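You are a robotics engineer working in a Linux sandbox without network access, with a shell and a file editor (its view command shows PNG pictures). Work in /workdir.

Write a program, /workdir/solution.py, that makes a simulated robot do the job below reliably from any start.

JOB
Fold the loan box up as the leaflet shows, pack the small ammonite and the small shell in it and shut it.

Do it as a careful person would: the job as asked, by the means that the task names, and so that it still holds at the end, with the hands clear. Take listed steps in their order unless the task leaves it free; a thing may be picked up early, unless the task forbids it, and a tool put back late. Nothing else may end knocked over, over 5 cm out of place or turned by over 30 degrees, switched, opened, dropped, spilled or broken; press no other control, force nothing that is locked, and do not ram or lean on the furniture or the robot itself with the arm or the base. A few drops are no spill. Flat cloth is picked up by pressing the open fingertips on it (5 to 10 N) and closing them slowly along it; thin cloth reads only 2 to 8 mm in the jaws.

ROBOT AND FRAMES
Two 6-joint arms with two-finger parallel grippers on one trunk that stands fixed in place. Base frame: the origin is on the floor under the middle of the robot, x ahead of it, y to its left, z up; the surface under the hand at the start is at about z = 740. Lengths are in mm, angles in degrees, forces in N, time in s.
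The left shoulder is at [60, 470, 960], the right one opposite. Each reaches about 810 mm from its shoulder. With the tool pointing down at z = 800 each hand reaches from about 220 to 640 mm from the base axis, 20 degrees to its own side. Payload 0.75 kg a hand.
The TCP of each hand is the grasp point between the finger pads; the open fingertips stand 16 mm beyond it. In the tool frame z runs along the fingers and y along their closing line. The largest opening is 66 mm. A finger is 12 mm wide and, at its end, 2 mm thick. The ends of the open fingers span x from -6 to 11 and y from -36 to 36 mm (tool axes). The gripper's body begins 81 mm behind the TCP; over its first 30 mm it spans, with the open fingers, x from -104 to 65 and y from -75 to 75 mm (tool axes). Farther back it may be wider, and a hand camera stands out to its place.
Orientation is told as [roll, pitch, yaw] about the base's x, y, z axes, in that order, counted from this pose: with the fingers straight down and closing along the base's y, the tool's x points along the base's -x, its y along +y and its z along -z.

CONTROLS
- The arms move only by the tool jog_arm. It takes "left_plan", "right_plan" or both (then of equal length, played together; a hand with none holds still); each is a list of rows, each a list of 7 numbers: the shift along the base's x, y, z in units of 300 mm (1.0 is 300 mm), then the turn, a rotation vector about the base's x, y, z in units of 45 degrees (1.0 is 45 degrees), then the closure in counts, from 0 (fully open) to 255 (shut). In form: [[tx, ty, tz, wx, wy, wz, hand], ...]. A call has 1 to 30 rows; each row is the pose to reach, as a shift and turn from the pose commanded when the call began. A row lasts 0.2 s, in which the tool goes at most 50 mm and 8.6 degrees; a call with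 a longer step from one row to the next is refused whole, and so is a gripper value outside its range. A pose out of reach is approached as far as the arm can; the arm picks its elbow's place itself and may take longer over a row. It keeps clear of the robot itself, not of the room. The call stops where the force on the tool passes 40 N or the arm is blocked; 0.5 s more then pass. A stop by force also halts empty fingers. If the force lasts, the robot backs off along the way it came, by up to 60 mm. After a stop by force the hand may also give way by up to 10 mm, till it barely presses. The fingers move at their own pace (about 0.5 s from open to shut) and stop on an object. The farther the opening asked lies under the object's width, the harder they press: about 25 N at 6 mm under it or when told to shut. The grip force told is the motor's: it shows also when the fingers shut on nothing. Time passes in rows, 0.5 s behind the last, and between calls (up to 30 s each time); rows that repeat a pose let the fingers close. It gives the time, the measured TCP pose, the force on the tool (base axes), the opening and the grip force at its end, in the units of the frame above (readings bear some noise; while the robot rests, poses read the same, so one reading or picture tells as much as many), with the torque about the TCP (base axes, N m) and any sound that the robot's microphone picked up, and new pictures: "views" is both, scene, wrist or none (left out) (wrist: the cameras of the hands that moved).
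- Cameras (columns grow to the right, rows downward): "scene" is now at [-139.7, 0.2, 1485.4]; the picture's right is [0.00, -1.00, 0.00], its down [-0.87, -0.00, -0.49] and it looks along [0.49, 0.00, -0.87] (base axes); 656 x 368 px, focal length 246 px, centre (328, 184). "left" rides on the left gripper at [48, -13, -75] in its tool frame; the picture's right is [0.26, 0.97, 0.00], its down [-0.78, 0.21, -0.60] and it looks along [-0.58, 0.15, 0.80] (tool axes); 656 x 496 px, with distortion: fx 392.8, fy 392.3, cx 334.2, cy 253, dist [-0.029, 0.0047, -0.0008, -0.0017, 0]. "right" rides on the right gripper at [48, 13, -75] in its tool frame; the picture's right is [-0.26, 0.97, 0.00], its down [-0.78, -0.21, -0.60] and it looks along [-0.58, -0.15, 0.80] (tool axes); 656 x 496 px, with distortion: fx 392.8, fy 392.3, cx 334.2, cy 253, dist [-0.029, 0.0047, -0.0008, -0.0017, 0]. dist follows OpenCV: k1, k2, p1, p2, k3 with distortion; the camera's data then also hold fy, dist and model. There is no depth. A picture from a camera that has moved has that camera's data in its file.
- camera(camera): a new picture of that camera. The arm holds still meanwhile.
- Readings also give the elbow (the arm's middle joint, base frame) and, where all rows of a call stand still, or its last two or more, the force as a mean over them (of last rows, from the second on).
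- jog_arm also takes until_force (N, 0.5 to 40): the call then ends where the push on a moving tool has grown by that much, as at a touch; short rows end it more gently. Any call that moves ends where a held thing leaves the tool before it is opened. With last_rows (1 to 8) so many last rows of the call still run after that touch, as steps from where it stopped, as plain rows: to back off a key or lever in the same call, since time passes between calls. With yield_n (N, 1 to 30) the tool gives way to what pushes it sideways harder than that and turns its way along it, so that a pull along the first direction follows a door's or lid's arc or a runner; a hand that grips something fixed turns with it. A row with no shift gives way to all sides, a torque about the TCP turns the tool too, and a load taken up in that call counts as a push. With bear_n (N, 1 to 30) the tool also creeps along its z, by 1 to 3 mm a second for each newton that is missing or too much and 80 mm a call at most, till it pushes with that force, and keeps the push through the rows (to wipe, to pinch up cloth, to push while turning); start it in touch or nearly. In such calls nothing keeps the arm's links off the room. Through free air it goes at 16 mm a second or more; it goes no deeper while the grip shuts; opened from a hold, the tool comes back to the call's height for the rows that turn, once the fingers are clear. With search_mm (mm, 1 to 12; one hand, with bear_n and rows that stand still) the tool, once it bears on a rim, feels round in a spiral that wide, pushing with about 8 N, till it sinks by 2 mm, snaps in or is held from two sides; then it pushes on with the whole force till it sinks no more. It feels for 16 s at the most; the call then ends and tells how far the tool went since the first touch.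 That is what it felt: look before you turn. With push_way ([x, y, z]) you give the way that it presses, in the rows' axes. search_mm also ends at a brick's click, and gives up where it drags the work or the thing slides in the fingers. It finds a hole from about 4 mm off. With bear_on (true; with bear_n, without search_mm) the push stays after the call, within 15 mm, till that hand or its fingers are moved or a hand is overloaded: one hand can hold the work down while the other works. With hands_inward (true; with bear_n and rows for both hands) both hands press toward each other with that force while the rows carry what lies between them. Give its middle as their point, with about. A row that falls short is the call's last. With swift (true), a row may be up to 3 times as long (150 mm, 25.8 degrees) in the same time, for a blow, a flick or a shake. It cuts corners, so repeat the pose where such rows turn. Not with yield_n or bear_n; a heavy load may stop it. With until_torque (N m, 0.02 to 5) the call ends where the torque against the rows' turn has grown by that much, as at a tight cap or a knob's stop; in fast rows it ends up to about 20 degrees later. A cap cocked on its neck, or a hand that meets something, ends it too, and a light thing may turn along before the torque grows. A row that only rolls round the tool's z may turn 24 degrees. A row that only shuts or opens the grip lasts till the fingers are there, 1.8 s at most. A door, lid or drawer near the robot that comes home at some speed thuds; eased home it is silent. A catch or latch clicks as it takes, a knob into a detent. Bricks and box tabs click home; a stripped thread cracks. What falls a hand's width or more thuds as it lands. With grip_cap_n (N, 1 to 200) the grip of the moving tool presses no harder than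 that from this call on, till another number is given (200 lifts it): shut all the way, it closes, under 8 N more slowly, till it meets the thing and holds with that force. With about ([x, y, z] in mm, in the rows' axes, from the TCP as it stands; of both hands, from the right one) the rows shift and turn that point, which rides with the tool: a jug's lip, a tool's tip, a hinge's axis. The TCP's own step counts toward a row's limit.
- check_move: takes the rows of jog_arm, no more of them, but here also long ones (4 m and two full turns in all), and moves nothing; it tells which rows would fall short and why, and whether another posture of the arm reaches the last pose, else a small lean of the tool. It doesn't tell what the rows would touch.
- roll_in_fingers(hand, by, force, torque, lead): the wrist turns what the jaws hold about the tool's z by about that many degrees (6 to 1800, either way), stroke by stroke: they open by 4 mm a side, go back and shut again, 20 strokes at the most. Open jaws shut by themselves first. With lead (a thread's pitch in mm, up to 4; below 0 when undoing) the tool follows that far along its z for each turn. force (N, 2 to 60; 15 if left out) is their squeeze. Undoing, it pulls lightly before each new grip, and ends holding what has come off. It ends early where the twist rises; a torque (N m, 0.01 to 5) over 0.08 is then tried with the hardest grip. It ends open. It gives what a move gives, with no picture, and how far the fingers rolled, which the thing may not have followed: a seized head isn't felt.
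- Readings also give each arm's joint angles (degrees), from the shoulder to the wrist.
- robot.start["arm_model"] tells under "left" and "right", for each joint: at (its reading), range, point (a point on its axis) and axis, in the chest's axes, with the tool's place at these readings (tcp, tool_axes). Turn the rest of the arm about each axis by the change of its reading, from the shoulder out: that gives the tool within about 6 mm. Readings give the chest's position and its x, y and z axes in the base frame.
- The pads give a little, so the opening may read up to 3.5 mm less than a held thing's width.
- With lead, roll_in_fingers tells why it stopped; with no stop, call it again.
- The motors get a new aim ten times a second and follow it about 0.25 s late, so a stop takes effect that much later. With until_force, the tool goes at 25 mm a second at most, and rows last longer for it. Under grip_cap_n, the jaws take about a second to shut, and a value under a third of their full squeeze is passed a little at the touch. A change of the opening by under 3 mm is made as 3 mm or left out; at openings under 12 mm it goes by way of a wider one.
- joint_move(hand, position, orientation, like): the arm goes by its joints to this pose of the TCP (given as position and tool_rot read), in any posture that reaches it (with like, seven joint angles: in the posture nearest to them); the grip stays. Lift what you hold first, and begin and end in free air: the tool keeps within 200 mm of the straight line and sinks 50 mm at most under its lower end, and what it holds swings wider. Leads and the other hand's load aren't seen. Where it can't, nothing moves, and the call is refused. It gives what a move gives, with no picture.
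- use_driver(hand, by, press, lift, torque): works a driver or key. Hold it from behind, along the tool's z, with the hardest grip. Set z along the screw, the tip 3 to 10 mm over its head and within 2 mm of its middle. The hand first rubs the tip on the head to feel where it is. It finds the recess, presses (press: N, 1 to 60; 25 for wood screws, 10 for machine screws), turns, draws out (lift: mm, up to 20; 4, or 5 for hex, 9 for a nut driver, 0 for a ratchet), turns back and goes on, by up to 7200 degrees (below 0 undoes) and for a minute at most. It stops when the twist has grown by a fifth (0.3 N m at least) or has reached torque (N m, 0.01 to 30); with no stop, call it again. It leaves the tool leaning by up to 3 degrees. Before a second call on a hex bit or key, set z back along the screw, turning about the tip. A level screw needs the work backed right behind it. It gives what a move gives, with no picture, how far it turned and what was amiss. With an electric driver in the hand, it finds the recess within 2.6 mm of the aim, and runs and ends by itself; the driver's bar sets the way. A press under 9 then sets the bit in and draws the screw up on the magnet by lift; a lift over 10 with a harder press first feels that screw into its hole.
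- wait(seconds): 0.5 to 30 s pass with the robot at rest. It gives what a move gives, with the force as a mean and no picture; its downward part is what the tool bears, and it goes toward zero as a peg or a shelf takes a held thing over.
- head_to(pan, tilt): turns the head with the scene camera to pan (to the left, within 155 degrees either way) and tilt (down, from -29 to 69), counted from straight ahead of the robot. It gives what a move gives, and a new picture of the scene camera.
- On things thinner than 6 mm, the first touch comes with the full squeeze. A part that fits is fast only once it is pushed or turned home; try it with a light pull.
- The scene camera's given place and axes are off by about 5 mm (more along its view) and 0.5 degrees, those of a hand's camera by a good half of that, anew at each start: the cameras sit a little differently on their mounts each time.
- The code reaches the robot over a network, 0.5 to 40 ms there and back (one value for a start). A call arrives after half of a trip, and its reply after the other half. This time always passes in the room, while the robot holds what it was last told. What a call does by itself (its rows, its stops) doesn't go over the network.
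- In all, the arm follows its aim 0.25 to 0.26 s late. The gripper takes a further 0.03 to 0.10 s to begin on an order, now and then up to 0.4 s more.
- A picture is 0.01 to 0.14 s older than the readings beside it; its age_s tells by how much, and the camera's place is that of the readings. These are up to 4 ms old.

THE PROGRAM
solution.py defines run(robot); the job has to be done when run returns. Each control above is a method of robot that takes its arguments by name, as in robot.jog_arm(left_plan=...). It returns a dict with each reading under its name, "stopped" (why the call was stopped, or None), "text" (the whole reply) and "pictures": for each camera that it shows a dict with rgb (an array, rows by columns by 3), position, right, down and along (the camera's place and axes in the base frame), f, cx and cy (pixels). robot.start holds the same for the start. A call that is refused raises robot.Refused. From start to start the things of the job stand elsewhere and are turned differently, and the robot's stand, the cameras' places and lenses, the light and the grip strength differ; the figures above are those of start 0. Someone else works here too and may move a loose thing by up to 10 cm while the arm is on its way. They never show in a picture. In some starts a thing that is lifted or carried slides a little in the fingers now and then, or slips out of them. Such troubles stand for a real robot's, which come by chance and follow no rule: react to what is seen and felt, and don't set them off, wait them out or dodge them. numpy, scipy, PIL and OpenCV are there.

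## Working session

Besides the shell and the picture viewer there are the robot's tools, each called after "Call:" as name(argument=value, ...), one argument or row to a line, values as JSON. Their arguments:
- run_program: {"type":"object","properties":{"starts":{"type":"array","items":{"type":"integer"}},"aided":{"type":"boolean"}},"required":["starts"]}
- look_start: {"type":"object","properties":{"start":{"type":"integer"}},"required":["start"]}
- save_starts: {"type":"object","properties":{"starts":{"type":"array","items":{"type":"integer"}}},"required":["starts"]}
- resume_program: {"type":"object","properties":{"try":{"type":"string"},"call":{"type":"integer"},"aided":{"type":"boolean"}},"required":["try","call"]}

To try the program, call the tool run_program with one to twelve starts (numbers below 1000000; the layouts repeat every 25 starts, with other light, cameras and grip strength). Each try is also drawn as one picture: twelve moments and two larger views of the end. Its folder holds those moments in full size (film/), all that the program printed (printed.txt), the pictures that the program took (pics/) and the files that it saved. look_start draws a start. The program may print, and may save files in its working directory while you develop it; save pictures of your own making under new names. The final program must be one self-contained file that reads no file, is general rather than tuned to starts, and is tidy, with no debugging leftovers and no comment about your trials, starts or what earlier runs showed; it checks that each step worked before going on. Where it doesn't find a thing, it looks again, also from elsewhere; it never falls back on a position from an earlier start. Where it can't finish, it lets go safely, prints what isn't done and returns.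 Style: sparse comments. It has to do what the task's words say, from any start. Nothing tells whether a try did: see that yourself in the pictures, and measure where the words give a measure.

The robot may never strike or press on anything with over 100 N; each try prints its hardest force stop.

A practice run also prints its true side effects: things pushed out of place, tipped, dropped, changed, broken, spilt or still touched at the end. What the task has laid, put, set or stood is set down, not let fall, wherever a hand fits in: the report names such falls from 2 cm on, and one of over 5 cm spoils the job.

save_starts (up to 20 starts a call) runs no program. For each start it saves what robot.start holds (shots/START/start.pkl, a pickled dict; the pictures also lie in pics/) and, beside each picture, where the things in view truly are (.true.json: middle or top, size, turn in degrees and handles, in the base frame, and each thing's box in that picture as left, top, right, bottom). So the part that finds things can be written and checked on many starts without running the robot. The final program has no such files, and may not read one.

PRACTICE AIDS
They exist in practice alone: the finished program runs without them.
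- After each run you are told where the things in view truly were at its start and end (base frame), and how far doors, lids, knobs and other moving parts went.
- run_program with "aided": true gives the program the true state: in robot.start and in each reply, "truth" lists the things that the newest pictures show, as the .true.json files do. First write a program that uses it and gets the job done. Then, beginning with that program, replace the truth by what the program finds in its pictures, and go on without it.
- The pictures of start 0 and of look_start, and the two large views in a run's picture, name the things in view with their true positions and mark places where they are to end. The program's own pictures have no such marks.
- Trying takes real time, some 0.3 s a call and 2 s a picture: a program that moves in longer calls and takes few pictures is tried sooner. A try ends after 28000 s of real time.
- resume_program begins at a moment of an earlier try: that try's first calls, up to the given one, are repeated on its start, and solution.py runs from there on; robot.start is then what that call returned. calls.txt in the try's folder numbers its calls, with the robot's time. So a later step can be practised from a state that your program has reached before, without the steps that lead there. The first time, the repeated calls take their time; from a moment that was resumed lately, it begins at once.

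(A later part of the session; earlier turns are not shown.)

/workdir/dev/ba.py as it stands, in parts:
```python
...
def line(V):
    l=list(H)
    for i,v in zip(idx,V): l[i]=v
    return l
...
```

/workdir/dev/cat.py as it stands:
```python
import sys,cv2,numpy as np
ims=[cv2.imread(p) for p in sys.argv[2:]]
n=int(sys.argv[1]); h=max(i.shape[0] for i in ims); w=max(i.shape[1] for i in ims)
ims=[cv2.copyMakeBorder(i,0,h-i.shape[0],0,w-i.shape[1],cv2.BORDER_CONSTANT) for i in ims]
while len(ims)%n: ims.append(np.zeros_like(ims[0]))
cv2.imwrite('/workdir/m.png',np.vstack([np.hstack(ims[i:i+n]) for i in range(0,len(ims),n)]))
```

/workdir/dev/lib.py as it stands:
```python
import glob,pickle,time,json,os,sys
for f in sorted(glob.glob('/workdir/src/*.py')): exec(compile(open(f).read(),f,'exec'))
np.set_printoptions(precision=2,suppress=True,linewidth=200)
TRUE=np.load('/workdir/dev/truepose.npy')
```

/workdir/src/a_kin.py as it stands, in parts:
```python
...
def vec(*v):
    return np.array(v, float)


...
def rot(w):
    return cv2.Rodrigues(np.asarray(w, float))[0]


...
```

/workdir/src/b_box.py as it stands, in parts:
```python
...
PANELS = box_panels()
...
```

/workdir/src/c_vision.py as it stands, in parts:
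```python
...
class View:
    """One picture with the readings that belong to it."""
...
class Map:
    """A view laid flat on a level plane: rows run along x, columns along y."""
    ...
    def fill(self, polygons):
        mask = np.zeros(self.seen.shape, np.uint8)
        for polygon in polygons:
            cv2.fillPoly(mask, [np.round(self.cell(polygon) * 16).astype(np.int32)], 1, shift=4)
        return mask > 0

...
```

View /workdir/m.png

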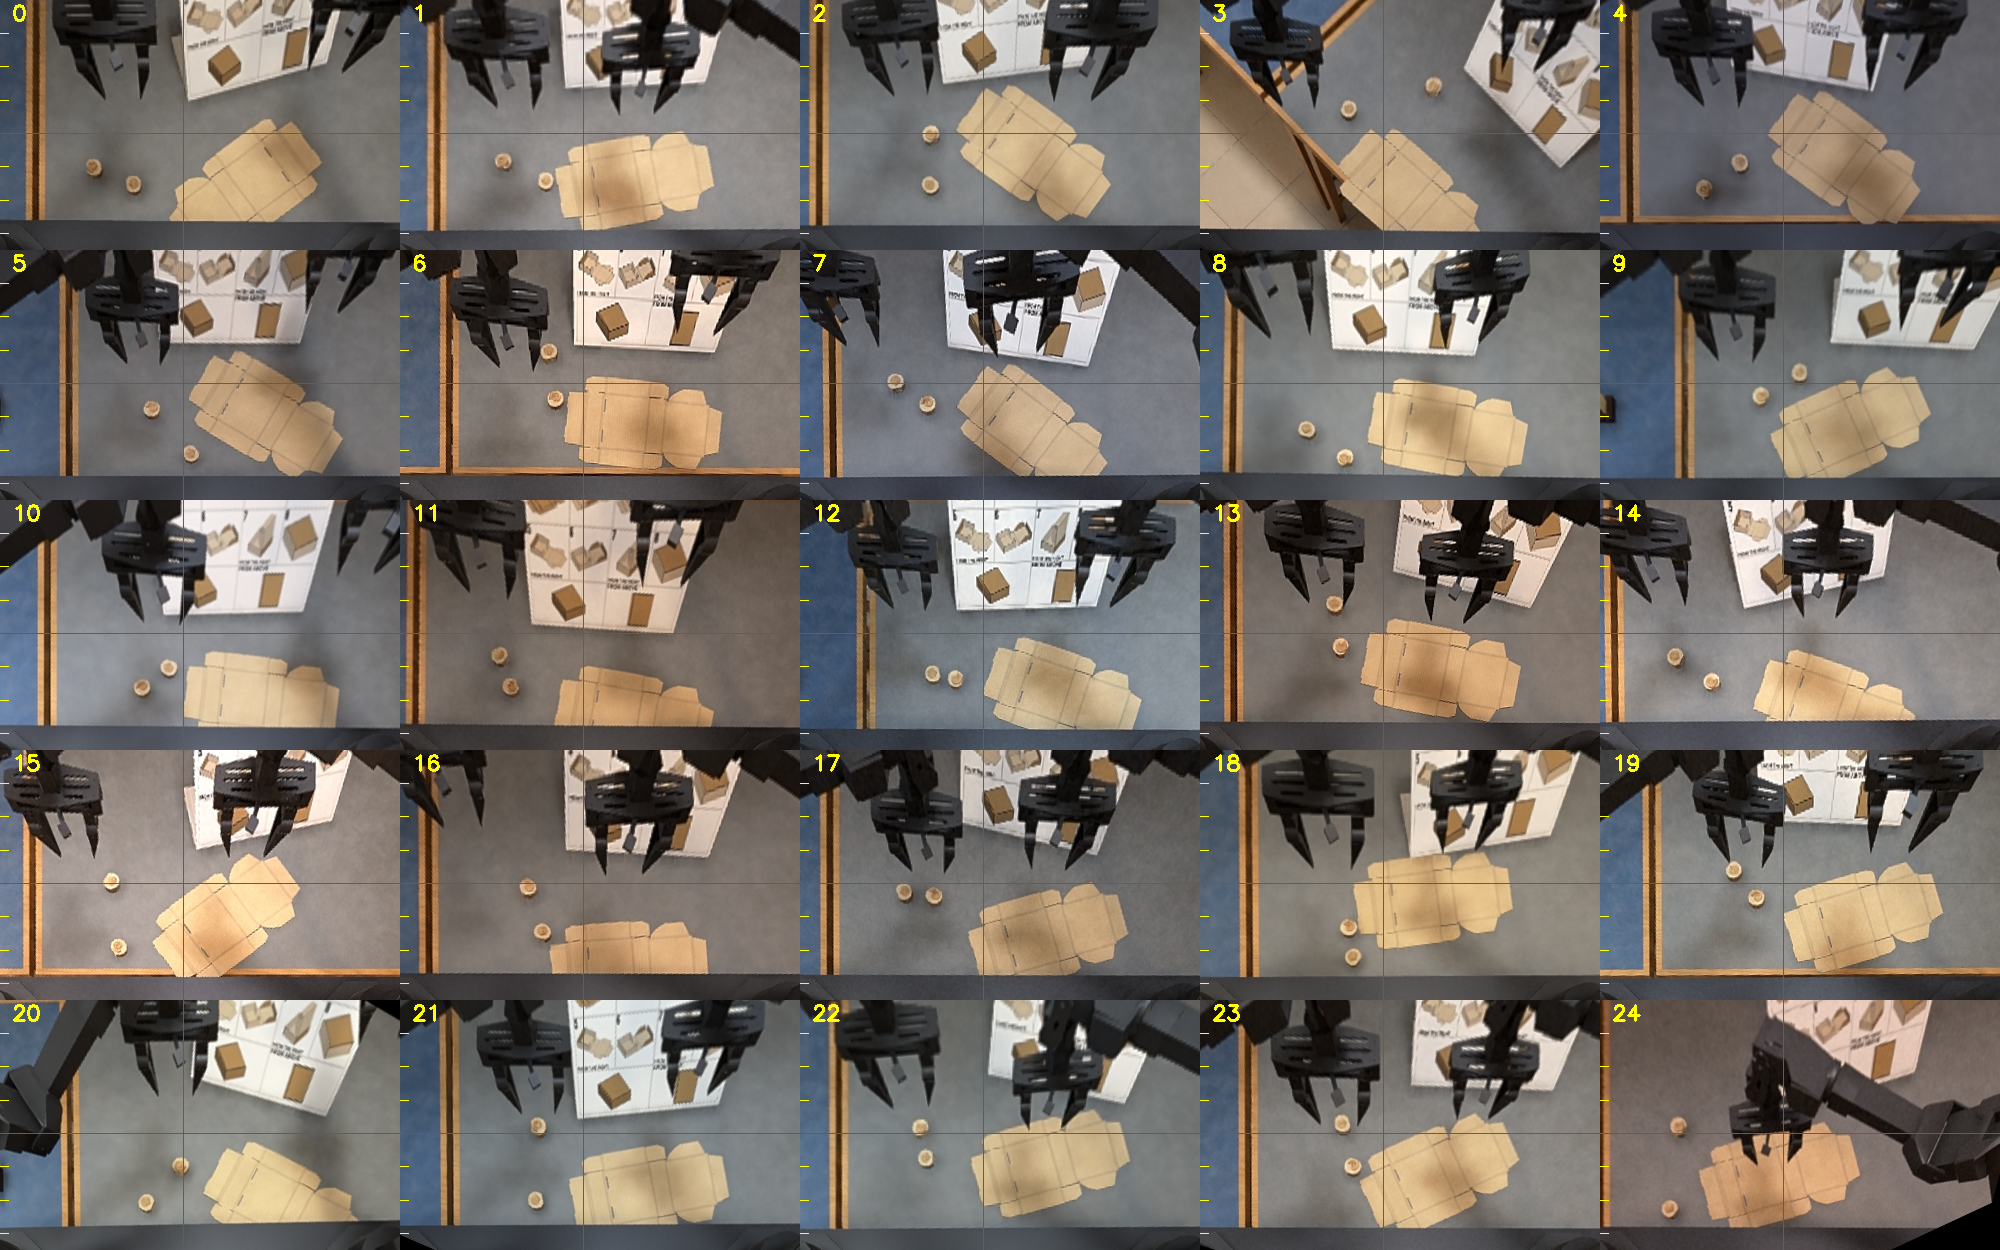

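```bash
cd /workdir && for r in 020 024 025 028; do echo "## $r"; sed -n '/^def run(robot)/,$p' runs/${r}_start1/solution.py; cut -c1-170 runs/${r}_start1/printed.txt | head -34; done
```

```text
## 020
def run(robot):
    spy,rig=fresh(robot); w=rig.world; views=[]
    rig.play({h:rig.path(h,[PARK[h]],40) for h in HANDS})
    R0=lean(-75,42,X); p=vec(400,40,830)
    Rr=natural(w,'right',vec(380,-150,950),lean(80,12,X))
    for at in (vec(400,-130,990),vec(330,-120,1000)):
        rig.move('right',Pose(at,Rr),step=40)
        for roll in (-110,-90,-60,-30,0,30,60,90,110)[::1 if at[0]>350 else -2]:
            rig.move('left',Pose(p,natural(w,'left',p,R0)@rot(Z*rad(roll))),step=40)
            v=rig.view('right'); views.append((v.rgb.astype(np.uint8),w.camera(v),v.focal,v.centre,v.dist,rig.pose('left').p,rig.pose('left').R))
    pickle.dump(views,open('hull.pkl','wb'))
    rig.move('right',PARK['right'],step=40)
    for name,to in (('small ammonite',vec(430,320,751)),('small shell',vec(330,300,751))):
        c=vec(*spy.truth[name]['centre']); R=natural(w,'left',c,lean(0,0,Y))
        g=Pose(c*(1,1,0)+Z*(TABLE+TIP_Z+3),R)
        travel(rig,'left',g,820,30); rig.settle('left'); rig.move('left',g,step=10); f0=rig.force('left')
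        rig.play({'left':[g.shifted(gap=0)]*7},free=False,grip_cap_n=12); print(name,'gap',rig.reply['left_finger_gap'],rig.reply['left_gripper_force'])
        g=g.shifted(gap=0); t=Pose(to*(1,1,0)+Z*g.p[2],R,0)
        rig.move('left',g.shifted(Z*30),t.shifted(Z*30),t.shifted(Z*8),step=20); print(rig.force('left'),rig.reply['left_finger_gap'],spy.truth[name]['centre'])
        rig.move('left',t.shifted(-Z),step=4,free=False); rig.move('left',t.shifted(gap=OPEN),free=False,grip_cap_n=200); rig.move('left',t.shifted(Z*50,gap=OPEN))
    rig.move('left',PARK['left'],step=40)
    o,B=w.box(); at=vec(0,30,1.5); R=natural(w,'right',o,lean(100,12,B[:,0]))
    a=Pose(o+B@at-tip(R),R); travel(rig,'right',a,820,6); rig.settle('right')
    rig.move('right',a.shifted(push=-10*Z),step=3,free=False); print('press',rig.force('right'),rig.pose('right').p-a.p)
    o2,B2=vec(340,-120,o[2]),rot(Z*np.pi); R2=B2@B.T@R
    b=Pose(o2+B2@at-tip(R2),R2,push=-10*Z)
    rig.move('right',b,step=6,free=False); print('dragged',rig.force('right'),rig.pose('right').p-b.p,spy.box())
    rig.move('right',b.shifted(Z*3),b.shifted(Z*20),step=5,free=False); print(spy.box())
    w.assume_box(*o2[:2],np.pi,6)
    for h in (100,160):
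        rig.move('right',Pose((350,-230,740+h),natural(w,'right',o,lean(80,0,X))),step=40); print(w.update(rig.view('right')),w.quality,w.x[BOX][:2],deg(w.x[BOX][5]),spy.box())
    save_state(rig,spy,'a')
   [4] taken
   [6] taken
   [8] taken
   [10] taken
   [12] taken
   [14] taken
   [16] taken
   [20] taken
   [22] taken
   [25] taken
   [28] taken
   [30] taken
   [32] taken
   [34] taken
small ammonite gap 48.4 10.1
[-0.5 -0.3  0.1] 48.4 [430.0, 320.0, 760.0]
small shell gap 43.7 10.4
[-0.4 -0.1  0.7] 43.4 [330.0, 301.0, 759.0]
press [-4.8 -4.8 19.6] [ 0.1 -2.6  0.1]
dragged [3.6 2.5 4. ] [ 4.5 -0.9  0.5] ([341.0, -106.0, 741.0], -169.0, 0)
([339.0, -107.0, 741.0], -169.0, 0)
   [66] taken
True (np.int64(320), np.int64(320)) [ 340.5 -111.3] 190.19638030191118 ([339.0, -107.0, 741.0], -169.0, 0)
   [68] taken
True (np.int64(365), np.int64(365)) [ 340.5 -111.4] 190.20016509118446 ([339.0, -107.0, 741.0], -169.0, 0)
STATE a call 68
## 024
def run(robot):
    try: go(robot)
    except SystemExit: print('FAILED')
def go(robot):
    spy,rig=resume(robot,'023_start1/b'); w=rig.world; L=Lab(spy,rig); h='left'
    view=Pose((370,70,870),natural(w,'left',vec(370,70,870),lean(-85,0,X)))
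    L.hold('right',0,150,force=12,height=860); rig.move(h,view); L.look(h)
    L.ear(h,'left front ear',False,wait=5); L.need('left front ear',50); L.ear(h,'right front ear',True,wait=2)
    L.release(); L.hold('right',0,40,45,22,height=850); rig.move(h,view); L.look(h)
    save_state(rig,spy,'a')
    c=Crease(w,'front'); f=L.edge_finger(h,c,0)
    L.lift(f,c,103.2,7,2,54); L.need('front wall',10)
    L.sweep(f,c,103.2,22,90,2,88); spy.wait(seconds=5); L.show('held',f)
    rig.move(h,*[f.at(c.at(88,a)-c.ray(a+90)*1.5) for a in (80,70,60,50,40)],f.at(c.at(120,40)),step=10,free=False); L.show('rest')
    rig.move(h,rig.goal[h].shifted(Z*50),view.shifted(vec(0,40,30))); L.look(h)
    save_state(rig,spy,'b')
    f,p0=L.roll_pose(h,c,0)
    ride=lambda a,force: f.at(c.at(103.2,a)-Z*15+c.out*3.5,c.ray(a+90)*force,60)
    travel(rig,h,ride(40,0),870,0)
    rig.move(h,*[ride(a,2*(a>50)) for a in range(50,91,10)],step=10,free=False); L.show('up',f)
    b0=0
    for b in (30,60,90,120,150,180):
        ps=[L.roll_pose(h,c,x,5 if x<=90 else 3) for x in np.linspace(b0,b,6)[1:]]; b0=b
        rig.play({h:[p for _,p in ps]},free=False); print('gap',rig.reply['left_finger_gap'],end=' '); L.show(b,ps[-1][0])
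        if b in (90,150): spy.camera(camera='left')
    rig.play({h:[rig.goal[h].shifted(gap=0)]*5},free=False,grip_cap_n=20); print('gap',rig.reply['left_finger_gap'],end=' '); L.show('squeeze',f)
    save_state(rig,spy,'c')
    rig.play({h:[rig.goal[h].shifted(gap=30)]*4},free=False,grip_cap_n=200); L.show('open',f)
    rig.move(h,rig.goal[h].shifted(Z*60),view); L.look(h); L.show('end')
    save_state(rig,spy,'d')
look True 322 460 [381.2 -69.4] 185.3 [379.0, -67.0, 742.0] -174.0 0
q6 [-39, 116]
gap 2.2 grip tip [ -82.3 -102.7   20.5] F [-1.4 -0.7  0.5] rback ear=88 lback ear=88 rside=84 lside=84 [379.0, -67.0, 743.0] -174.0 1
gap 2.2 90 tip [-46.8 -66.5  27.1] F [ 2.6 -2.9 -0.8] rback ear=88 back wall=-1 lback ear=88 lid=3 rside=84 lside=84 lfront ear=88 [378.0, -66.0, 746.0] -174.0 2
   [10] left hand out of reach, approached as far as the arm can: row 1 (row 1: joint 2 at its end (1 is at the shoulder); short by 3.0 mm and 3.0 degrees)
gap 2.2 150 tip [-45.4 -65.3  27.6] F [ 3.  -3.5 -1.4] rback ear=88 back wall=-1 lback ear=88 lid=3 rside=84 lside=84 lfront ear=90 [377.0, -66.0, 746.0] -174.0 2
rest  rback ear=88 lback ear=88 rside=84 lside=76 lfront ear=52 [385.0, -68.0, 742.0] -176.0 0
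q6 [163, 12]
gap 0.0 grip tip [ 81.2 -94.4  45.5] F [ 0.7 -4.3 22.3] rback ear=88 back wall=-7 lback ear=88 lid=5 rside=87 lside=76 lfront ear=52 front wall=2 rfront ear=4 [385.0, -68
gap 0.0 90 tip [ 43.5 -69.3  46. ] F [  5.2 -13.6  20.3] rback ear=88 lback ear=88 rside=92 lside=76 lfront ear=52 rfront ear=77 [385.0, -68.0, 741.0] -176.0 0
gap 0.0 150 tip [ 64.  -34.6  26.8] F [ 2.  -5.3  2.1] rback ear=88 lback ear=88 rside=82 lside=76 lfront ear=52 rfront ear=38 [385.0, -68.0, 742.0] -176.0 0
rest  rback ear=88 lback ear=88 rside=82 lside=76 lfront ear=52 rfront ear=38 [385.0, -68.0, 742.0] -176.0 0
look True 182 266 [386.4 -70.1] 184.3 [385.0, -67.0, 741.0] -176.0 0
STATE a call 32
in tip [ -28.  -161.3    1.8] F [ 1.  -4.   3.6] rback ear=88 lback ear=88 rside=82 lside=76 lfront ear=51 rfront ear=38 [386.0, -67.0, 741.0] -175.0 0
arc tip [ -17.9 -115.6   79.6] F [ 3.  -3.6  0.4] rback ear=88 lback ear=88 rside=82 lside=76 lfront ear=51 rfront ear=38 [386.0, -67.0, 741.0] -175.0 0
beside tip [ -27.4 -176.4    6.7] F [ 0.1 -0.3  0.7] rback ear=88 lback ear=88 rside=82 lside=76 lfront ear=51 rfront ear=38 [386.0, -66.0, 741.0] -175.0 0
FAILED
## 025
def run(robot):
    try: go(robot)
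    except SystemExit: print('FAILED')
def go(robot):
    spy,rig=resume(robot,'023_start1/b'); w=rig.world; L=Lab(spy,rig); h='left'
    view=Pose((345,130,870),natural(w,'left',vec(345,130,870),lean(-85,0,X)))
    L.hold('right',0,100,force=12,height=860); L.shift(345,5); rig.move(h,view); L.look(h)
    L.ear(h,'left front ear',False,wait=5); L.need('left front ear',50); L.ear(h,'right front ear',True,wait=2)
    L.release(); L.hold('right',0,40,45,22,height=850); rig.move(h,view); L.look(h)
    save_state(rig,spy,'a')
    c=Crease(w,'front'); f=L.edge_finger(h,c,0)
    L.lift(f,c,103.2,7,2,54); L.need('front wall',10)
    L.sweep(f,c,103.2,22,90,2,88); spy.wait(seconds=5); L.show('held',f)
    rig.move(h,*[f.at(c.at(88,a)-c.ray(a+90)*1.5) for a in (80,70,60,50,40)],f.at(c.at(120,40)),step=10,free=False); L.show('rest')
    rig.move(h,rig.goal[h].shifted(Z*50),view.shifted(vec(0,40,30))); L.look(h)
    save_state(rig,spy,'b')
    f,p0=L.roll_pose(h,c,0)
    ride=lambda a,force: f.at(c.at(103.2,a)-Z*15+c.out*3.5,c.ray(a+90)*force,60)
    travel(rig,h,ride(40,0),870,0)
    rig.move(h,*[ride(a,2*(a>50)) for a in range(50,91,10)],step=10,free=False); L.show('up',f)
    b0=0
    for b in (30,60,90,120,150,180):
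        ps=[L.roll_pose(h,c,x,5 if x<=90 else 3) for x in np.linspace(b0,b,6)[1:]]; b0=b
        rig.play({h:[p for _,p in ps]},free=False); print('gap',rig.reply['left_finger_gap'],end=' '); L.show(b,ps[-1][0])
        if b in (90,150): spy.camera(camera='left')
    rig.play({h:[rig.goal[h].shifted(gap=0)]*5},free=False,grip_cap_n=20); print('gap',rig.reply['left_finger_gap'],end=' '); L.show('squeeze',f)
    save_state(rig,spy,'c')
    rig.play({h:[rig.goal[h].shifted(gap=30)]*4},free=False,grip_cap_n=200); L.show('open',f)
    rig.move(h,rig.goal[h].shifted(Z*60),view); L.look(h); L.show('end')
    save_state(rig,spy,'d')
shifted tip [-0.1 99.7  1.8] F [ 0.3  1.4 16.3] rback ear=88 lback ear=88 rside=84 lside=76 [366.0, -6.0, 742.0] -177.0 0
look True 310 457 [366.9  -7.7] 182.9 [366.0, -6.0, 742.0] -177.0 0
q6 [-46, 110]
gap 2.2 grip tip [ -85.  -100.7   24.8] F [ 1.4 -1.9  1. ] lside=84 lfront ear=-1 [366.0, -6.0, 742.0] -177.0 0
gap 2.2 90 tip [-51.7 -65.1  28.3] F [ 4.2 -4.2 -0.4] lfront ear=90 [366.0, -6.0, 742.0] -177.0 0
gap 2.2 150 tip [-66.9 -35.9  27.2] F [ 4.9 -6.1  0.4] lside=83 lfront ear=149 [366.0, -6.0, 742.0] -177.0 0
rest  lside=76 lfront ear=87 [366.0, -6.0, 741.0] -177.0 0
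q6 [159, 9]
gap 1.9 grip tip [  83.6 -100.8   22.9] F [-0.4  0.2  3.3] rside=85 [366.0, -6.0, 741.0] -177.0 0
gap 2.2 90 tip [ 51.1 -65.6  27.6] F [ 1.7 -2.5 -0.2] rside=84 rfront ear=89 [366.0, -6.0, 742.0] -177.0 1
gap 2.2 150 tip [ 66.9 -35.5  25. ] F [ 2.1 -3.4 -0.3] rfront ear=150 [366.0, -6.0, 742.0] -177.0 0
rest  rfront ear=84 [366.0, -6.0, 741.0] -177.0 0
look True 242 393 [367.8  -7.5] 182.8 [367.0, -5.0, 741.0] -177.0 0
STATE a call 33
in tip [  -0.5 -174.3   -1.3] F [ 2.8 -9.1  8.5]  [367.0, -4.0, 741.0] -177.0 0
arc tip [   6.9 -123.7   79.6] F [ 1.8 -4.1  0.4]  [368.0, -4.0, 741.0] -177.0 0
beside tip [  -0.1 -185.1    5. ] F [-0.6  0.9  1.2]  [368.0, -4.0, 741.0] -177.0 0
FAILED
## 028
def run(robot):
    try: go(robot)
    except SystemExit: print('FAILED')
def go(robot):
    spy,rig=resume(robot,'025_start1/a'); w=rig.world; L=Lab(spy,rig); h='left'
    view=Pose((345,130,870),natural(w,'left',vec(345,130,870),lean(-85,0,X)))
    L.holding('right',22)
    c=Crease(w,'front'); f=L.edge_finger(h,c,0)
    c2=Crease(w,'front'); c2.origin=c.at(52.4,0); L.lift(f,c2,50.8,16,4,54); L.need('inner wall',3)
    L.sweep(f,c,101,7,30,2.5,86); L.sweep(f,c,101,30,60,2.5,86); L.sweep(f,c,101,60,92,2.5,86); spy.wait(seconds=5); L.show('held',f)
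    rig.move(h,*[f.at(c.at(88,a)-c.ray(a+90)*1.5) for a in (80,70,60,50,40)],f.at(c.at(120,40)),step=10,free=False); L.show('rest')
    rig.move(h,rig.goal[h].shifted(Z*50),view.shifted(vec(0,40,30))); L.look(h)
    save_state(rig,spy,'b')
    f,p0=L.roll_pose(h,c,0)
    ride=lambda a,force: f.at(c.at(103.2,a)-Z*15+c.out*3.5,c.ray(a+90)*force,60)
    travel(rig,h,ride(40,0),870,0)
    rig.move(h,*[ride(a,2*(a>50)) for a in range(50,91,10)],step=10,free=False); L.show('up',f)
    b0=0
    for b in (30,60,90,120,150,180):
        ps=[L.roll_pose(h,c,x,5 if x<=90 else 3) for x in np.linspace(b0,b,6)[1:]]; b0=b
        rig.play({h:[p for _,p in ps]},free=False); print('gap',rig.reply['left_finger_gap'],end=' '); L.show(b,ps[-1][0])
        if b in (90,150): spy.camera(camera='left')
    rig.play({h:[rig.goal[h].shifted(gap=0)]*5},free=False,grip_cap_n=20); print('gap',rig.reply['left_finger_gap'],end=' '); L.show('squeeze',f)
    save_state(rig,spy,'c')
    rig.play({h:[rig.goal[h].shifted(gap=30)]*4},free=False,grip_cap_n=200); L.show('open',f)
    rig.move(h,rig.goal[h].shifted(Z*60),view); L.look(h); L.show('end')
    save_state(rig,spy,'d')
in tip [  -1.8 -171.9   -1. ] F [ 2.4 -7.2  5.4] rback ear=88 lback ear=88 rside=84 lside=76 rfront ear=84 lfront ear=87 [367.0, -5.0, 741.0] -177.0 0
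arc tip [  -2.3 -155.1   37.6] F [  0.9 -13.9   9.8] inner wall=36 wall top=15 [368.0, -5.0, 741.0] -177.0 0
beside tip [  -2.  -185.1    5.5] F [-1.3  0.6  1.9] inner wall=13 wall top=1 [368.0, -4.0, 741.0] -177.0 0
30 tip [  -0.6 -155.2   36.6] F [ 0.8 -4.2 -0.8] inner wall=31 wall top=12 front wall=6 [368.0, -4.0, 741.0] -177.0 0
60 tip [  -0.9 -117.5   75.1] F [ 1.8 -6.5  1.2] inner wall=35 wall top=15 front wall=36 [368.0, -4.0, 741.0] -177.0 0
92 tip [ -1.4 -65.9  88.8] F [ 1.8 -4.8  3.3] rside=83 rfront ear=87 inner wall=32 wall top=14 front wall=74 [368.0, -4.0, 741.0] -177.0 0
held tip [ -1.4 -65.9  88.8] F [ 1.8 -4.8  3.3] inner wall=28 wall top=12 front wall=77 [368.0, -4.0, 741.0] -177.0 0
rest  rfront ear=84 inner wall=16 wall top=4 front wall=41 [368.0, -4.0, 741.0] -177.0 0
look False 216 404 [367.8  -7.5] 182.8 [368.0, -4.0, 741.0] -177.0 0
STATE b call 13
up tip [  0.6 -71.5  89.1] F [ 2.1 -3.5 -0.1] rside=82 rfront ear=88 inner wall=20 wall top=7 front wall=80 [368.0, -4.0, 741.0] -177.0 0
gap 59.8 30 tip [  2.  -48.5  85.1] F [ 2.2 -4.3  1.7] rfront ear=91 lfront ear=92 inner wall=26 wall top=11 front wall=91 [368.0, -4.0, 741.0] -177.0 0
gap 51.5 60 tip [  2.  -38.9  72. ] F [ 2.1 -5.6  5.1] lside=77 rfront ear=98 lfront ear=94 inner wall=46 wall top=15 [368.0, -4.0, 741.0] -177.0 0
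gap 42.5 90 tip [  1.  -33.8  56.1] F [ 4.4 -5.6  8.6] lside=78 rfront ear=94 lfront ear=92 inner wall=79 wall top=11 [368.0, -4.0, 741.0] -177.0 0
gap 38.4 120 tip [  0.1 -32.7  47.8] F [ 6.6 -9.8 16.6] lside=80 inner wall=92 [368.0, -4.0, 741.0] -177.0 0
gap 34.4 150 tip [  0.1 -35.6  39.8] F [ 6.3 -7.7 18.4] lside=81 inner wall=105 wall top=13 [368.0, -4.0, 741.0] -177.0 0
gap 27.0 180 tip [  0.2 -43.6  39.2] F [ 3.1 -0.2 13.8] rside=83 lside=83 inner wall=112 front wall=90 [368.0, -4.0, 741.0] -177.0 0
gap 23.9 squeeze tip [  0.  -46.2  38.6] F [ 3.5 -5.  12.4] rside=84 lside=84 inner wall=117 wall top=14 [368.0, -4.0, 741.0] -177.0 0
STATE c call 24
open tip [ -0.7 -41.   35.9] F [-0.2  0.6  4.3] inner wall=116 wall top=12 [368.0, -4.0, 741.0] -177.0 0
look False 133 257 [367.8  -7.5] 182.8 [368.0, -4.0, 741.0] -177.0 0
end  lside=76 inner wall=66 wall top=4 front wall=52 [368.0, -4.0, 741.0] -177.0 0
STATE d call 27
```

```bash
cd /workdir && cat > dev/t.py <<'E'
exec(open('/workdir/dev/lib.py').read())
ims=[]
for s in range(25):
    st=pickle.load(open(f'shots/{s}/start.pkl','rb')); line=[]
    for n in ('scene','left','right'):
        v=View(n,st,st); m=Map(v,v.given,(250,-500),(520,300),4.)
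        x,y,yaw=TRUE[s][:3]
        sh=m.fill([vec(x,y,0)+p.outline@rot(Z*yaw).T for p in PANELS.values()]).astype(np.uint8)
        a=(cv2.erode(sh,np.ones((11,11)))>0)&m.seen; b=(cv2.dilate(sh,np.ones((13,13)))==0)&m.seen
        f=lambda k: np.percentile(m.warmth[k]*1000,[5,50,85]).round().astype(int) if k.sum()>50 else None
        line.append(f'{n[0]} card {f(a)} mat {f(b)}')
    print(s,' | '.join(line))
E
python3 dev/t.py
```

```text
0 s card [139 145 160] mat [17 23 33] | l card [130 143 145] mat [22 29 39] | r card [121 143 163] mat [-8 -2  1]
1 s card [119 136 172] mat [ 5 14 26] | l card [ 68  93 114] mat [-50 -43 -29] | r card [ 88 108 146] mat [-13  -6  -3]
2 s card [113 124 140] mat [-17 -11  -7] | l card [128 135 139] mat [ 2  7 12] | r card [157 168 183] mat [28 35 39]
3 s card [121 126 130] mat [ -6  11 172] | l card [121 128 131] mat [ -4  81 146] | r card None mat [-9  2 20]
4 s card [109 127 150] mat [-31 -23  -3] | l card [110 117 122] mat [-28 -19  -5] | r card [127 146 175] mat [-10  -5   0]
5 s card [134 141 158] mat [-4  5 17] | l card [120 128 131] mat [-12  -2   7] | r card [142 154 176] mat [ 4 12 16]
6 s card [163 178 204] mat [34 43 54] | l card [134 143 150] mat [ 7 13 23] | r card [147 163 192] mat [15 30 33]
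7 s card [103 111 128] mat [-35 -28 -22] | l card None mat [-20 -13  62] | r card [-25 110 121] mat [-29 -22 -18]
8 s card [123 138 160] mat [-7  0  5] | l card [120 142 165] mat [-13  -8  -5] | r card [108 127 157] mat [-12  -4  -2]
9 s card [111 121 138] mat [-19 -12  11] | l card [118 128 139] mat [ -4   2 180] | r card [109 123 139] mat [-15  -8  -6]
10 s card [ 97 103 137] mat [-21 -12   0] | l card [ 92  97 101] mat [-41 -32 -23] | r card [ 79  95 143] mat [-33 -26 -16]
11 s card [179 197 207] mat [48 57 69] | l card [ 48 172 183] mat [37 48 55] | r card [155 178 183] mat [22 35 42]
12 s card [ 87 113 135] mat [-46 -31 -17] | l card None mat [-1  6 21] | r card [ 94 122 147] mat [-50 -39 -28]
13 s card [170 184 216] mat [39 51 63] | l card [131 141 166] mat [ 0 12 26] | r card [170 183 216] mat [34 44 48]
14 s card [123 155 182] mat [ 0 10 17] | l card None mat [ 4 11 19] | r card [135 176 198] mat [ 5 14 22]
15 s card [120 149 195] mat [32 38 45] | l card [ 96 107 121] mat [15 20 26] | r card [105 117 156] mat [-8 -1  5]
16 s card [167 178 194] mat [35 42 46] | l card None mat [-24 -18 -14] | r card [132 145 164] mat [ 2  9 12]
17 s card [135 145 160] mat [-1  7 13] | l card [165 176 181] mat [33 41 48] | r card [149 160 177] mat [17 21 24]
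18 s card [149 158 180] mat [34 39 47] | l card [146 156 184] mat [28 33 40] | r card [134 145 166] mat [13 19 21]
19 s card [125 134 162] mat [ 1 14 27] | l card [117 128 141] mat [-12  -1  16] | r card [124 136 167] mat [ -4   8 196]
20 s card [116 122 129] mat [ 2 14 28] | l card [130 137 141] mat [17 27 37] | r card [ 39 143 153] mat [31 43 55]
21 s card [105 118 132] mat [-27 -18 -12] | l card [139 151 163] mat [16 24 30] | r card [119 136 151] mat [-12  -2   1]
22 s card [112 120 135] mat [-20 -11  -7] | l card [112 126 135] mat [-18 -13 -10] | r card [129 140 157] mat [ 4 10 15]
23 s card [130 138 165] mat [12 18 27] | l card [124 134 160] mat [ 7 13 23] | r card [124 135 163] mat [ 5 10 14]
24 s card [171 180 202] mat [41 48 54] | l card [126 138 144] mat [-1  2  4] | r card [131 140 164] mat [ 1 11 13]
```

```bash
cd /workdir && ls runs/020_start1/pics | head -40 | tr '\n' ' '; python3 dev/cat.py 3 shots/1/pics/000_left.png shots/12/pics/000_left.png shots/6/pics/000_left.png $(ls runs/028_start1/pics/*left.png | head -1) $(ls runs/037_start1/pics/*right.png | head -1) $(ls runs/044_start1/pics/*left.png | head -1)
```

```text
000_left.json 000_left.png 000_right.json 000_right.png 000_scene.json 000_scene.png 005_right.json 005_right.png 007_right.json 007_right.png 010_right.json 010_right.png 012_right.json 012_right.png 014_right.json 014_right.png 017_right.json 017_right.png 019_right.json 019_right.png 025_right.json 025_right.png 027_right.json 027_right.png 030_right.json 030_right.png 035_right.json 035_right.png 037_right.json 037_right.png 040_right.json 040_right.png 042_right.json 042_right.png 082_right.json 082_right.png 084_right.json 084_right.png 
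```

View /workdir/m.png

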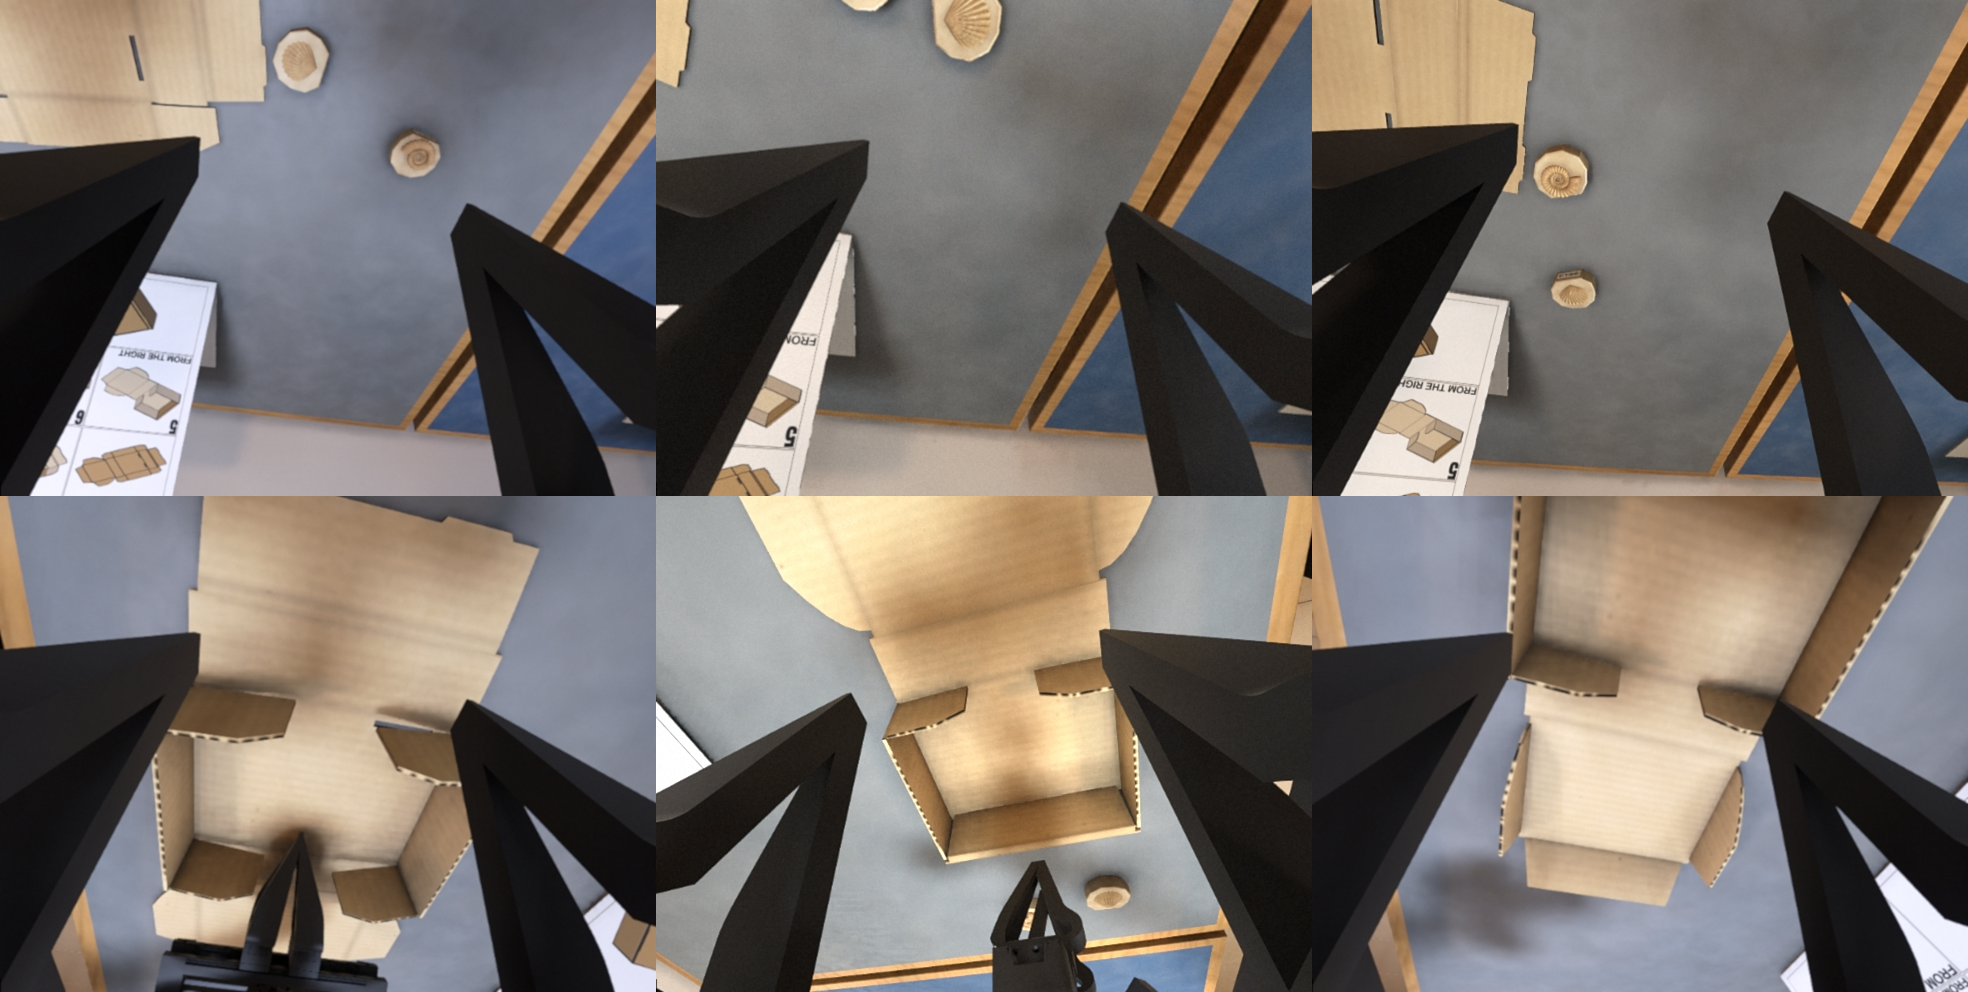

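```bash
cd /workdir && for r in 022 023; do echo "## $r"; sed -n '/^def run(robot)/,$p' runs/${r}_start1/solution.py; cut -c1-150 runs/${r}_start1/printed.txt | head -40; done; cut -c1-150 runs/033_start1/printed.txt; cut -c1-150 runs/034_start1/printed.txt;  cut -c1-150 runs/035_start1/printed.txt; sed -n '/^def run(robot)/,$p' runs/034_start1/solution.py
```

```text
## 022
def run(robot):
    spy,rig=resume(robot,'021_start1/a'); w=rig.world; L=Lab(spy,rig); L.holding('left')
    c=Crease(w,'right side'); f=L.edge_finger('right',c); h='right'; Ln=49.4
    travel(rig,h,f.at(c.at(Ln+8,0)+Z*6),830,0); rig.settle(h); L.show('over',f)
    print(deg(rig.servo[h].q),f.R[:,2])
    spy.camera(camera='scene'); spy.camera(camera='right')
    e=lambda a,push,dz,lift=0,r=Ln: f.at(c.at(r,a)+Z*dz,lift*c.ray(a+90)-push*c.ray(a))
    for dz in (2,0,-2,-4,-7): rig.play({h:[e(0,0,dz,r=Ln+8)]},free=False); L.show(dz,f)
    spy.camera(camera='right')
    rig.play({h:[e(0,0,-3,r=Ln+4),e(0,4,-3)]},free=False); L.show('in',f)
    rig.play({h:[e(0,9,-3),e(0,14,-3)],'left':[L.brace(c.out*4),L.brace(c.out*8)]},free=False); L.show('push',f)
    spy.camera(camera='right')
    for a in (3,6,9,15): rig.play({h:[e(a,14,-1,4*a/15)]},free=False); L.show(a,f)
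    spy.camera(camera='right')
over tip [138.6   0.7   6.7] F [-0.7 -1.4 -1.4] lside=76 rside=1 [378.0, -64.0, 741.0] -174.0 0
[ 58.6  28.4 114.7  19.2  17.8 -53.8] [ 0.1  0.4 -0.9]
2 tip [138.9   1.2   0.5] F [-0.2  0.1  1.2] lside=76 rside=1 [378.0, -64.0, 741.0] -174.0 0
0 tip [138.6   0.8  -0.4] F [0.2 1.6 4. ] lside=76 rside=1 [378.0, -64.0, 741.0] -174.0 0
-2 tip [138.6   0.7  -0.5] F [ 2.8  4.7 15.6] lside=76 rside=1 [378.0, -64.0, 741.0] -174.0 0
-4 tip [138.5   0.7  -0.5] F [ 3.2  6.  15.9] lside=76 rside=1 [378.0, -64.0, 741.0] -174.0 0
-7 tip [138.4   0.7  -0.5] F [ 4.9  8.8 20.4] lside=76 rside=1 [378.0, -64.0, 741.0] -174.0 0
in tip [130.2  -3.1  -0.4] F [7.8 6.7 8.9] lside=76 [378.0, -64.0, 741.0] -174.0 0
push tip [129.6  -3.4  -0.5] F [14.6  4.9  6.6] lside=76 [378.0, -64.0, 741.0] -174.0 0
3 tip [129.6  -3.5   3.7] F [13.7 -1.1 -1.6] lside=76 rside=5 [378.0, -64.0, 741.0] -174.0 0
6 tip [129.4  -3.2   6.7] F [12.1  0.7 -3. ] lside=76 rside=8 [378.0, -64.0, 741.0] -174.0 0
9 tip [129.1  -3.2   8.6] F [11.2  1.3 -2.9] lside=76 rside=10 [378.0, -64.0, 741.0] -174.0 0
15 tip [128.2  -3.3  13.6] F [ 9.4  1.3 -3.8] lside=76 rside=17 [378.0, -64.0, 741.0] -174.0 0
## 023
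def run(robot):
    try: go(robot)
    except SystemExit: print('FAILED')
def go(robot):
    spy,rig=resume(robot,'021_start1/a'); w=rig.world; L=Lab(spy,rig); L.holding('left',24)
    view=Pose((370,-170,860),natural(w,'right',vec(370,-170,860),lean(85,0,X)))
    c=Crease(w,'right side'); f=L.edge_finger('right',c)
    L.lift(f,c,49.4,18,4); L.need('right side',10); L.sweep(f,c,49.4,19,145,4.5,36); spy.wait(seconds=30); L.show('held',f); L.back(f,c,49.4,145,55,36); L.show('rest')
    rig.move('right',rig.goal['right'].shifted(Z*20),view); L.release(); L.hold('left',0,-150,force=12); L.look('right')
    save_state(rig,spy,'a')
    L.ear('right','left back ear',False); L.need('left back ear',50); L.ear('right','right back ear',True,wait=10)
    rig.move('right',view); L.look('right'); L.release(); rig.move('left',rig.goal['left'].shifted(vec(0,60,100)))
    save_state(rig,spy,'b')
in tip [129.8  -1.7  -0.4] F [5.3 3.9 4.9] lside=76 rside=1 [378.0, -64.0, 741.0] -174.0 0
arc tip [101.    5.5  33.9] F [ 4.3 -2.4 -1.7] lside=76 rside=65 [378.0, -64.0, 741.0] -174.0 0
beside tip [142.6  -0.2   5.7] F [-0.2  0.4  0.4] lside=76 rside=30 [378.0, -64.0, 741.0] -174.0 0
145 tip [52.4 -0.1 25.9] F [ 6.7  6.4 11.5] lside=76 rside=140 rfront ear=-8 rback ear=-8 [378.0, -64.0, 741.0] -174.0 0
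held tip [52.4 -0.1 25.9] F [ 6.7  6.4 11.5] lside=76 rside=142 rfront ear=-15 rback ear=-15 [378.0, -64.0, 741.0] -174.0 0
rest  lside=76 rside=84 [378.0, -64.0, 741.0] -174.0 0
look True 232 395 [380.3 -67.7] 185.4 [378.0, -65.0, 742.0] -174.0 0
STATE a call 21
q6 [-61, 95]
gap 2.2 grip tip [-83.  103.7  22.7] F [3.1 1.  0.3] lside=85 rside=84 [378.0, -65.0, 742.0] -174.0 0
gap 2.2 90 tip [-50.4  66.9  28.7] F [ 3.7  3.2 -0.1] lside=84 rside=84 back wall=-1 lback ear=90 [379.0, -66.0, 743.0] -174.0 1
gap 2.2 150 tip [-66.3  36.8  28.1] F [4.1 4.  1.2] front wall=-2 lside=83 wall top=1 rside=84 back wall=-1 inner wall=1 lback ear=148 [379.0, -66.0, 
rest  lside=76 rside=84 lback ear=88 [379.0, -66.0, 742.0] -174.0 0
q6 [140, -6]
gap 1.9 grip tip [ 84.7 101.9  23.5] F [-2.9  0.5  0.6] lside=76 rside=84 lback ear=88 [378.0, -66.0, 742.0] -174.0 0
gap 2.2 90 tip [51.4 66.9 27.9] F [3.1 4.2 0.9] lside=76 rside=85 lback ear=88 rback ear=90 [378.0, -66.0, 743.0] -174.0 1
gap 2.2 150 tip [65.9 38.7 25.5] F [0.8 1.7 2.2] lside=76 rside=85 back wall=-1 lback ear=88 rback ear=148 [378.0, -66.0, 742.0] -174.0 0
rest  lside=76 rside=84 lback ear=88 rback ear=88 [379.0, -66.0, 742.0] -174.0 0
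look True 223 385 [380.2 -69. ] 185.3 [379.0, -66.0, 742.0] -174.0 0
STATE b call 45
gap 2.5 grip tip [  -1.  -106.3   34.2] F [ 1.4 -2.4  3.4] rback ear=88 lback ear=88 rside=83 lside=76 inner wall=12 rfront ear=84 lfront ear=87 front
gap 2.8 45 tip [  -1.  -113.9   25.1] F [ 2.  -3.4  5.3] inner wall=17 front wall=30 wall top=33 [368.0, -4.0, 741.0] -177.0 0
gap 2.8 85 tip [  -1.2 -118.6   11.1] F [ 2.4 -5.1  6.1] front wall=11 wall top=74 [368.0, -4.0, 741.0] -177.0 0
gap 2.8 118 tip [  -1. -119.    4.] F [ 4.3 -7.9  7.3] inner wall=21 front wall=1 wall top=103 [368.0, -4.0, 741.0] -177.0 0
held tip [  -1. -119.    4.] F [ 4.3 -7.9  7.3] wall top=104 [368.0, -4.0, 741.0] -177.0 0
back tip [  -1.  -109.7   30. ] F [-2.1  1.4 -0.9] inner wall=10 front wall=34 wall top=71 [368.0, -4.0, 741.0] -177.0 0
rest tip [ -0.1 -80.7  99.8] F [ 2.4 -4.5 -0.9] inner wall=14 front wall=22 wall top=60 [368.0, -4.0, 741.0] -177.0 0
look True 206 362 [368.8  -7.3] 183.1 [368.0, -4.0, 741.0] -177.0 0
free   [368.0, -4.0, 741.0] -177.0 0
STATE a call 12
under tip [   0.1 -112.1    4.9] F [ 1.4 -0.9  1.4]  [368.0, -4.0, 741.0] -177.0 0
up tip [ -0.7 -74.   42.5] F [ 2.8 -6.1  0.6] rside=82 rfront ear=91 lfront ear=100 front wall=86 wall top=55 [368.0, -4.0, 741.0] -177.0 0
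gap 49.6 41 tip [ -1.3 -70.   42.9] F [ 1.3 -4.8  1.9] lside=78 inner wall=16 front wall=91 wall top=54 [368.0, -4.0, 741.0] -177.0 0
gap 42.8 40 tip [ -1.3 -71.   41.8] F [ 0.7 -2.2  4.7] rside=86 lside=86 inner wall=26 front wall=90 wall top=67 [368.0, -4.0, 741.0] -177.0 0
gap 40.6 38 tip [ -1.2 -70.5  43.5] F [ 3.2 -6.6  9.4] lside=90 inner wall=39 front wall=91 wall top=66 [368.0, -4.0, 741.0] -177.0 0
gap 39.7 30 tip [ -1.6 -70.2  42. ] F [  7.2 -10.3  17.1] rside=87 lside=92 inner wall=41 wall top=69 [368.0, -4.0, 741.0] -177.0 0
gap 35.6 23 tip [ -2.  -70.4  38.8] F [ 3.8 -6.4 21.9] inner wall=55 wall top=63 [368.0, -4.0, 741.0] -177.0 0
gap 22.3 21 tip [ -3.9 -70.9  24.5] F [-4.2  3.7  2.6] rside=90 lside=90 inner wall=54 front wall=90 wall top=97 [369.0, -4.0, 741.0] -177.0 0
gap 18.0 20 tip [ -3.9 -71.2  24.5] F [-2.3  1.8  3.3] inner wall=62 front wall=89 [369.0, -4.0, 741.0] -177.0 0
STATE c call 23
gap 17.4 squeeze tip [ -3.8 -71.1  24.6] F [-4.9  5.9  0.1] inner wall=63 wall top=96 [369.0, -4.0, 741.0] -177.0 0
open tip [ -3.3 -78.7  24.4] F [-2.7  3.7  0.2] inner wall=54 front wall=88 wall top=95 [369.0, -4.0, 741.0] -177.0 0
look False 116 260 [368.8  -7.3] 183.1 [369.0, -4.0, 741.0] -177.0 0
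end  rside=85 lside=76 inner wall=32 front wall=52 wall top=60 [369.0, -4.0, 741.0] -177.0 0
STATE d call 27
gap 32.5 low tip [ -1.5 -71.1  11. ] F [-0.4 -1.9  4.6] wall top=97 inner wall=52 front wall=89 lfront ear=91 rback ear=88 lback ear=88 rfront ear=90 
   [2] stopped in row 3 (left hand): the held thing left the tool; the commanded pose is now the measured one
gap 22.0 24 tip [ -2.  -70.9  10.5] F [ 1.1 -1.   5.5] wall top=91 inner wall=70 lfront ear=90 lside=89 [369.0, -4.0, 741.0] -177.0 0
gap 21.4 19 tip [ -3.8 -69.5  19. ] F [-2.6 -0.3 -4.7] back wall=4 [370.0, -5.0, 746.0] -177.0 4
gap 18.3 15 tip [ -5.2 -68.5  23.4] F [-0.9  1.3 -3.7] wall top=83 inner wall=83 back wall=5 rside=89 [372.0, -5.0, 748.0] -178.0 5
gap 15.8 11 tip [ -6.1 -67.7  26.6] F [-1.2 -0.  -2.6] wall top=77 inner wall=92 back wall=7 lside=88 [372.0, -5.0, 749.0] -178.0 7
gap 14.3 6 tip [ -5.7 -68.   26.3] F [-3.8  3.9 -4.4] wall top=74 inner wall=98 [372.0, -5.0, 749.0] -178.0 7
gap 13.9 down tip [ -3.4 -72.1  23.2] F [ 0.8 -0.3  0.8] back wall=5 [370.0, -2.0, 748.0] -177.0 5
open tip [ -4.9 -64.7  24.2] F [ 0.5 -0.5 -0.3] wall top=73 back wall=0 [370.0, -11.0, 742.0] -177.0 0
look False 129 306 [368.8  -7.3] 183.1 [370.0, -11.0, 742.0] -177.0 0
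end  wall top=74 [370.0, -11.0, 742.0] -177.0 0
STATE d call 10
look True 199 360 [370.  -12.8] 182.7 [370.0, -11.0, 742.0] -177.0 0
low tip [ -0.7 -81.2   5.1] F [-2.2  2.2 -1.7] lback ear=88 rback ear=88 lside=88 rside=89 inner wall=98 front wall=89 wall top=74 [370.0, -11.0, 742.
gap 21.7 0.0 22 tip [ -1.2 -73.4   6.5] F [-2.8  4.6 -1. ]  [370.0, -11.0, 742.0] -177.0 0
gap 15.5 4.8 14 tip [ -1.3 -70.4   6.6] F [-2.1  2.2 -0.5]  [370.0, -10.0, 742.0] -177.0 0
gap 8.4 23.8 0 tip [ -1.2 -67.9   6.6] F [-0.9  2.4 -0.5] rside=88 inner wall=107 front wall=90 [370.0, -13.0, 742.0] -177.0 0
open tip [ -0.9 -78.6   6.6] F [-1.5  3.3 -2. ] lside=89 rside=89 inner wall=100 wall top=79 [370.0, -12.0, 742.0] -177.0 0
up  wall top=80 [370.0, -12.0, 742.0] -177.0 0
STATE a call 13
   [19] heard: click, click
8 tip [  1.  -64.9  51.5] F [-0.7  0.7 12.2] inner wall=98 wall top=81 [370.0, -12.0, 741.0] -177.0 0
16 tip [  0.8 -64.7  50.6] F [ 0.8 -0.7 20. ] inner wall=90 wall top=89 [370.0, -12.0, 742.0] -177.0 0
24 tip [  0.7 -64.7  50.6] F [-0.4  1.1 29.4] wall top=90 [370.0, -12.0, 742.0] -177.0 0
32 tip [  0.6 -64.8  50.7] F [-0.8  0.4 32. ]  [370.0, -12.0, 742.0] -177.0 0
look False 202 379 [370.  -12.8] 182.7 [370.0, -12.0, 742.0] -177.0 0
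end  inner wall=89 front wall=89 [370.0, -12.0, 742.0] -177.0 0
STATE d call 29
def run(robot):
    spy,rig=resume(robot,'033_start1/c'); w=rig.world; L=Lab(spy,rig); h='left'; L.holding('right',22)
    view=Pose((345,130,870),natural(w,'left',vec(345,130,870),lean(-85,0,X)))
    c=Crease(w,'front'); R0=L.posture(h,c.origin,X,0,c.out); f=Finger(h,R0,c.out)
    gap=lambda: print('gap',rig.reply['left_finger_gap'],end=' ')
    def outer(r,gap,push=0*Z): return f.at(c.at(r,90)-1.5*c.ray(180),push,gap)
    rig.play({h:[outer(20,32)]*3+[outer(z,32,-2*Z) for z in (16,12,9,9)]},free=False); gap(); L.show('low',f)
    for z,g,up in ((9,24,0),(10,19,3),(11,15,5),(12,11,5),(12,6,3)):
        rig.play({h:[outer(z,g,up*Z)]*3},free=False); gap(); L.show(g,f)
    rig.play({h:[outer(12,6,-10*Z)]*3},free=False); gap(); L.show('down',f)
    rig.play({h:[outer(12,30)]*4},free=False); L.show('open',f)
    rig.move(h,rig.goal[h].shifted(Z*70),view); L.look(h); L.show('end')
    save_state(rig,spy,'d')
```

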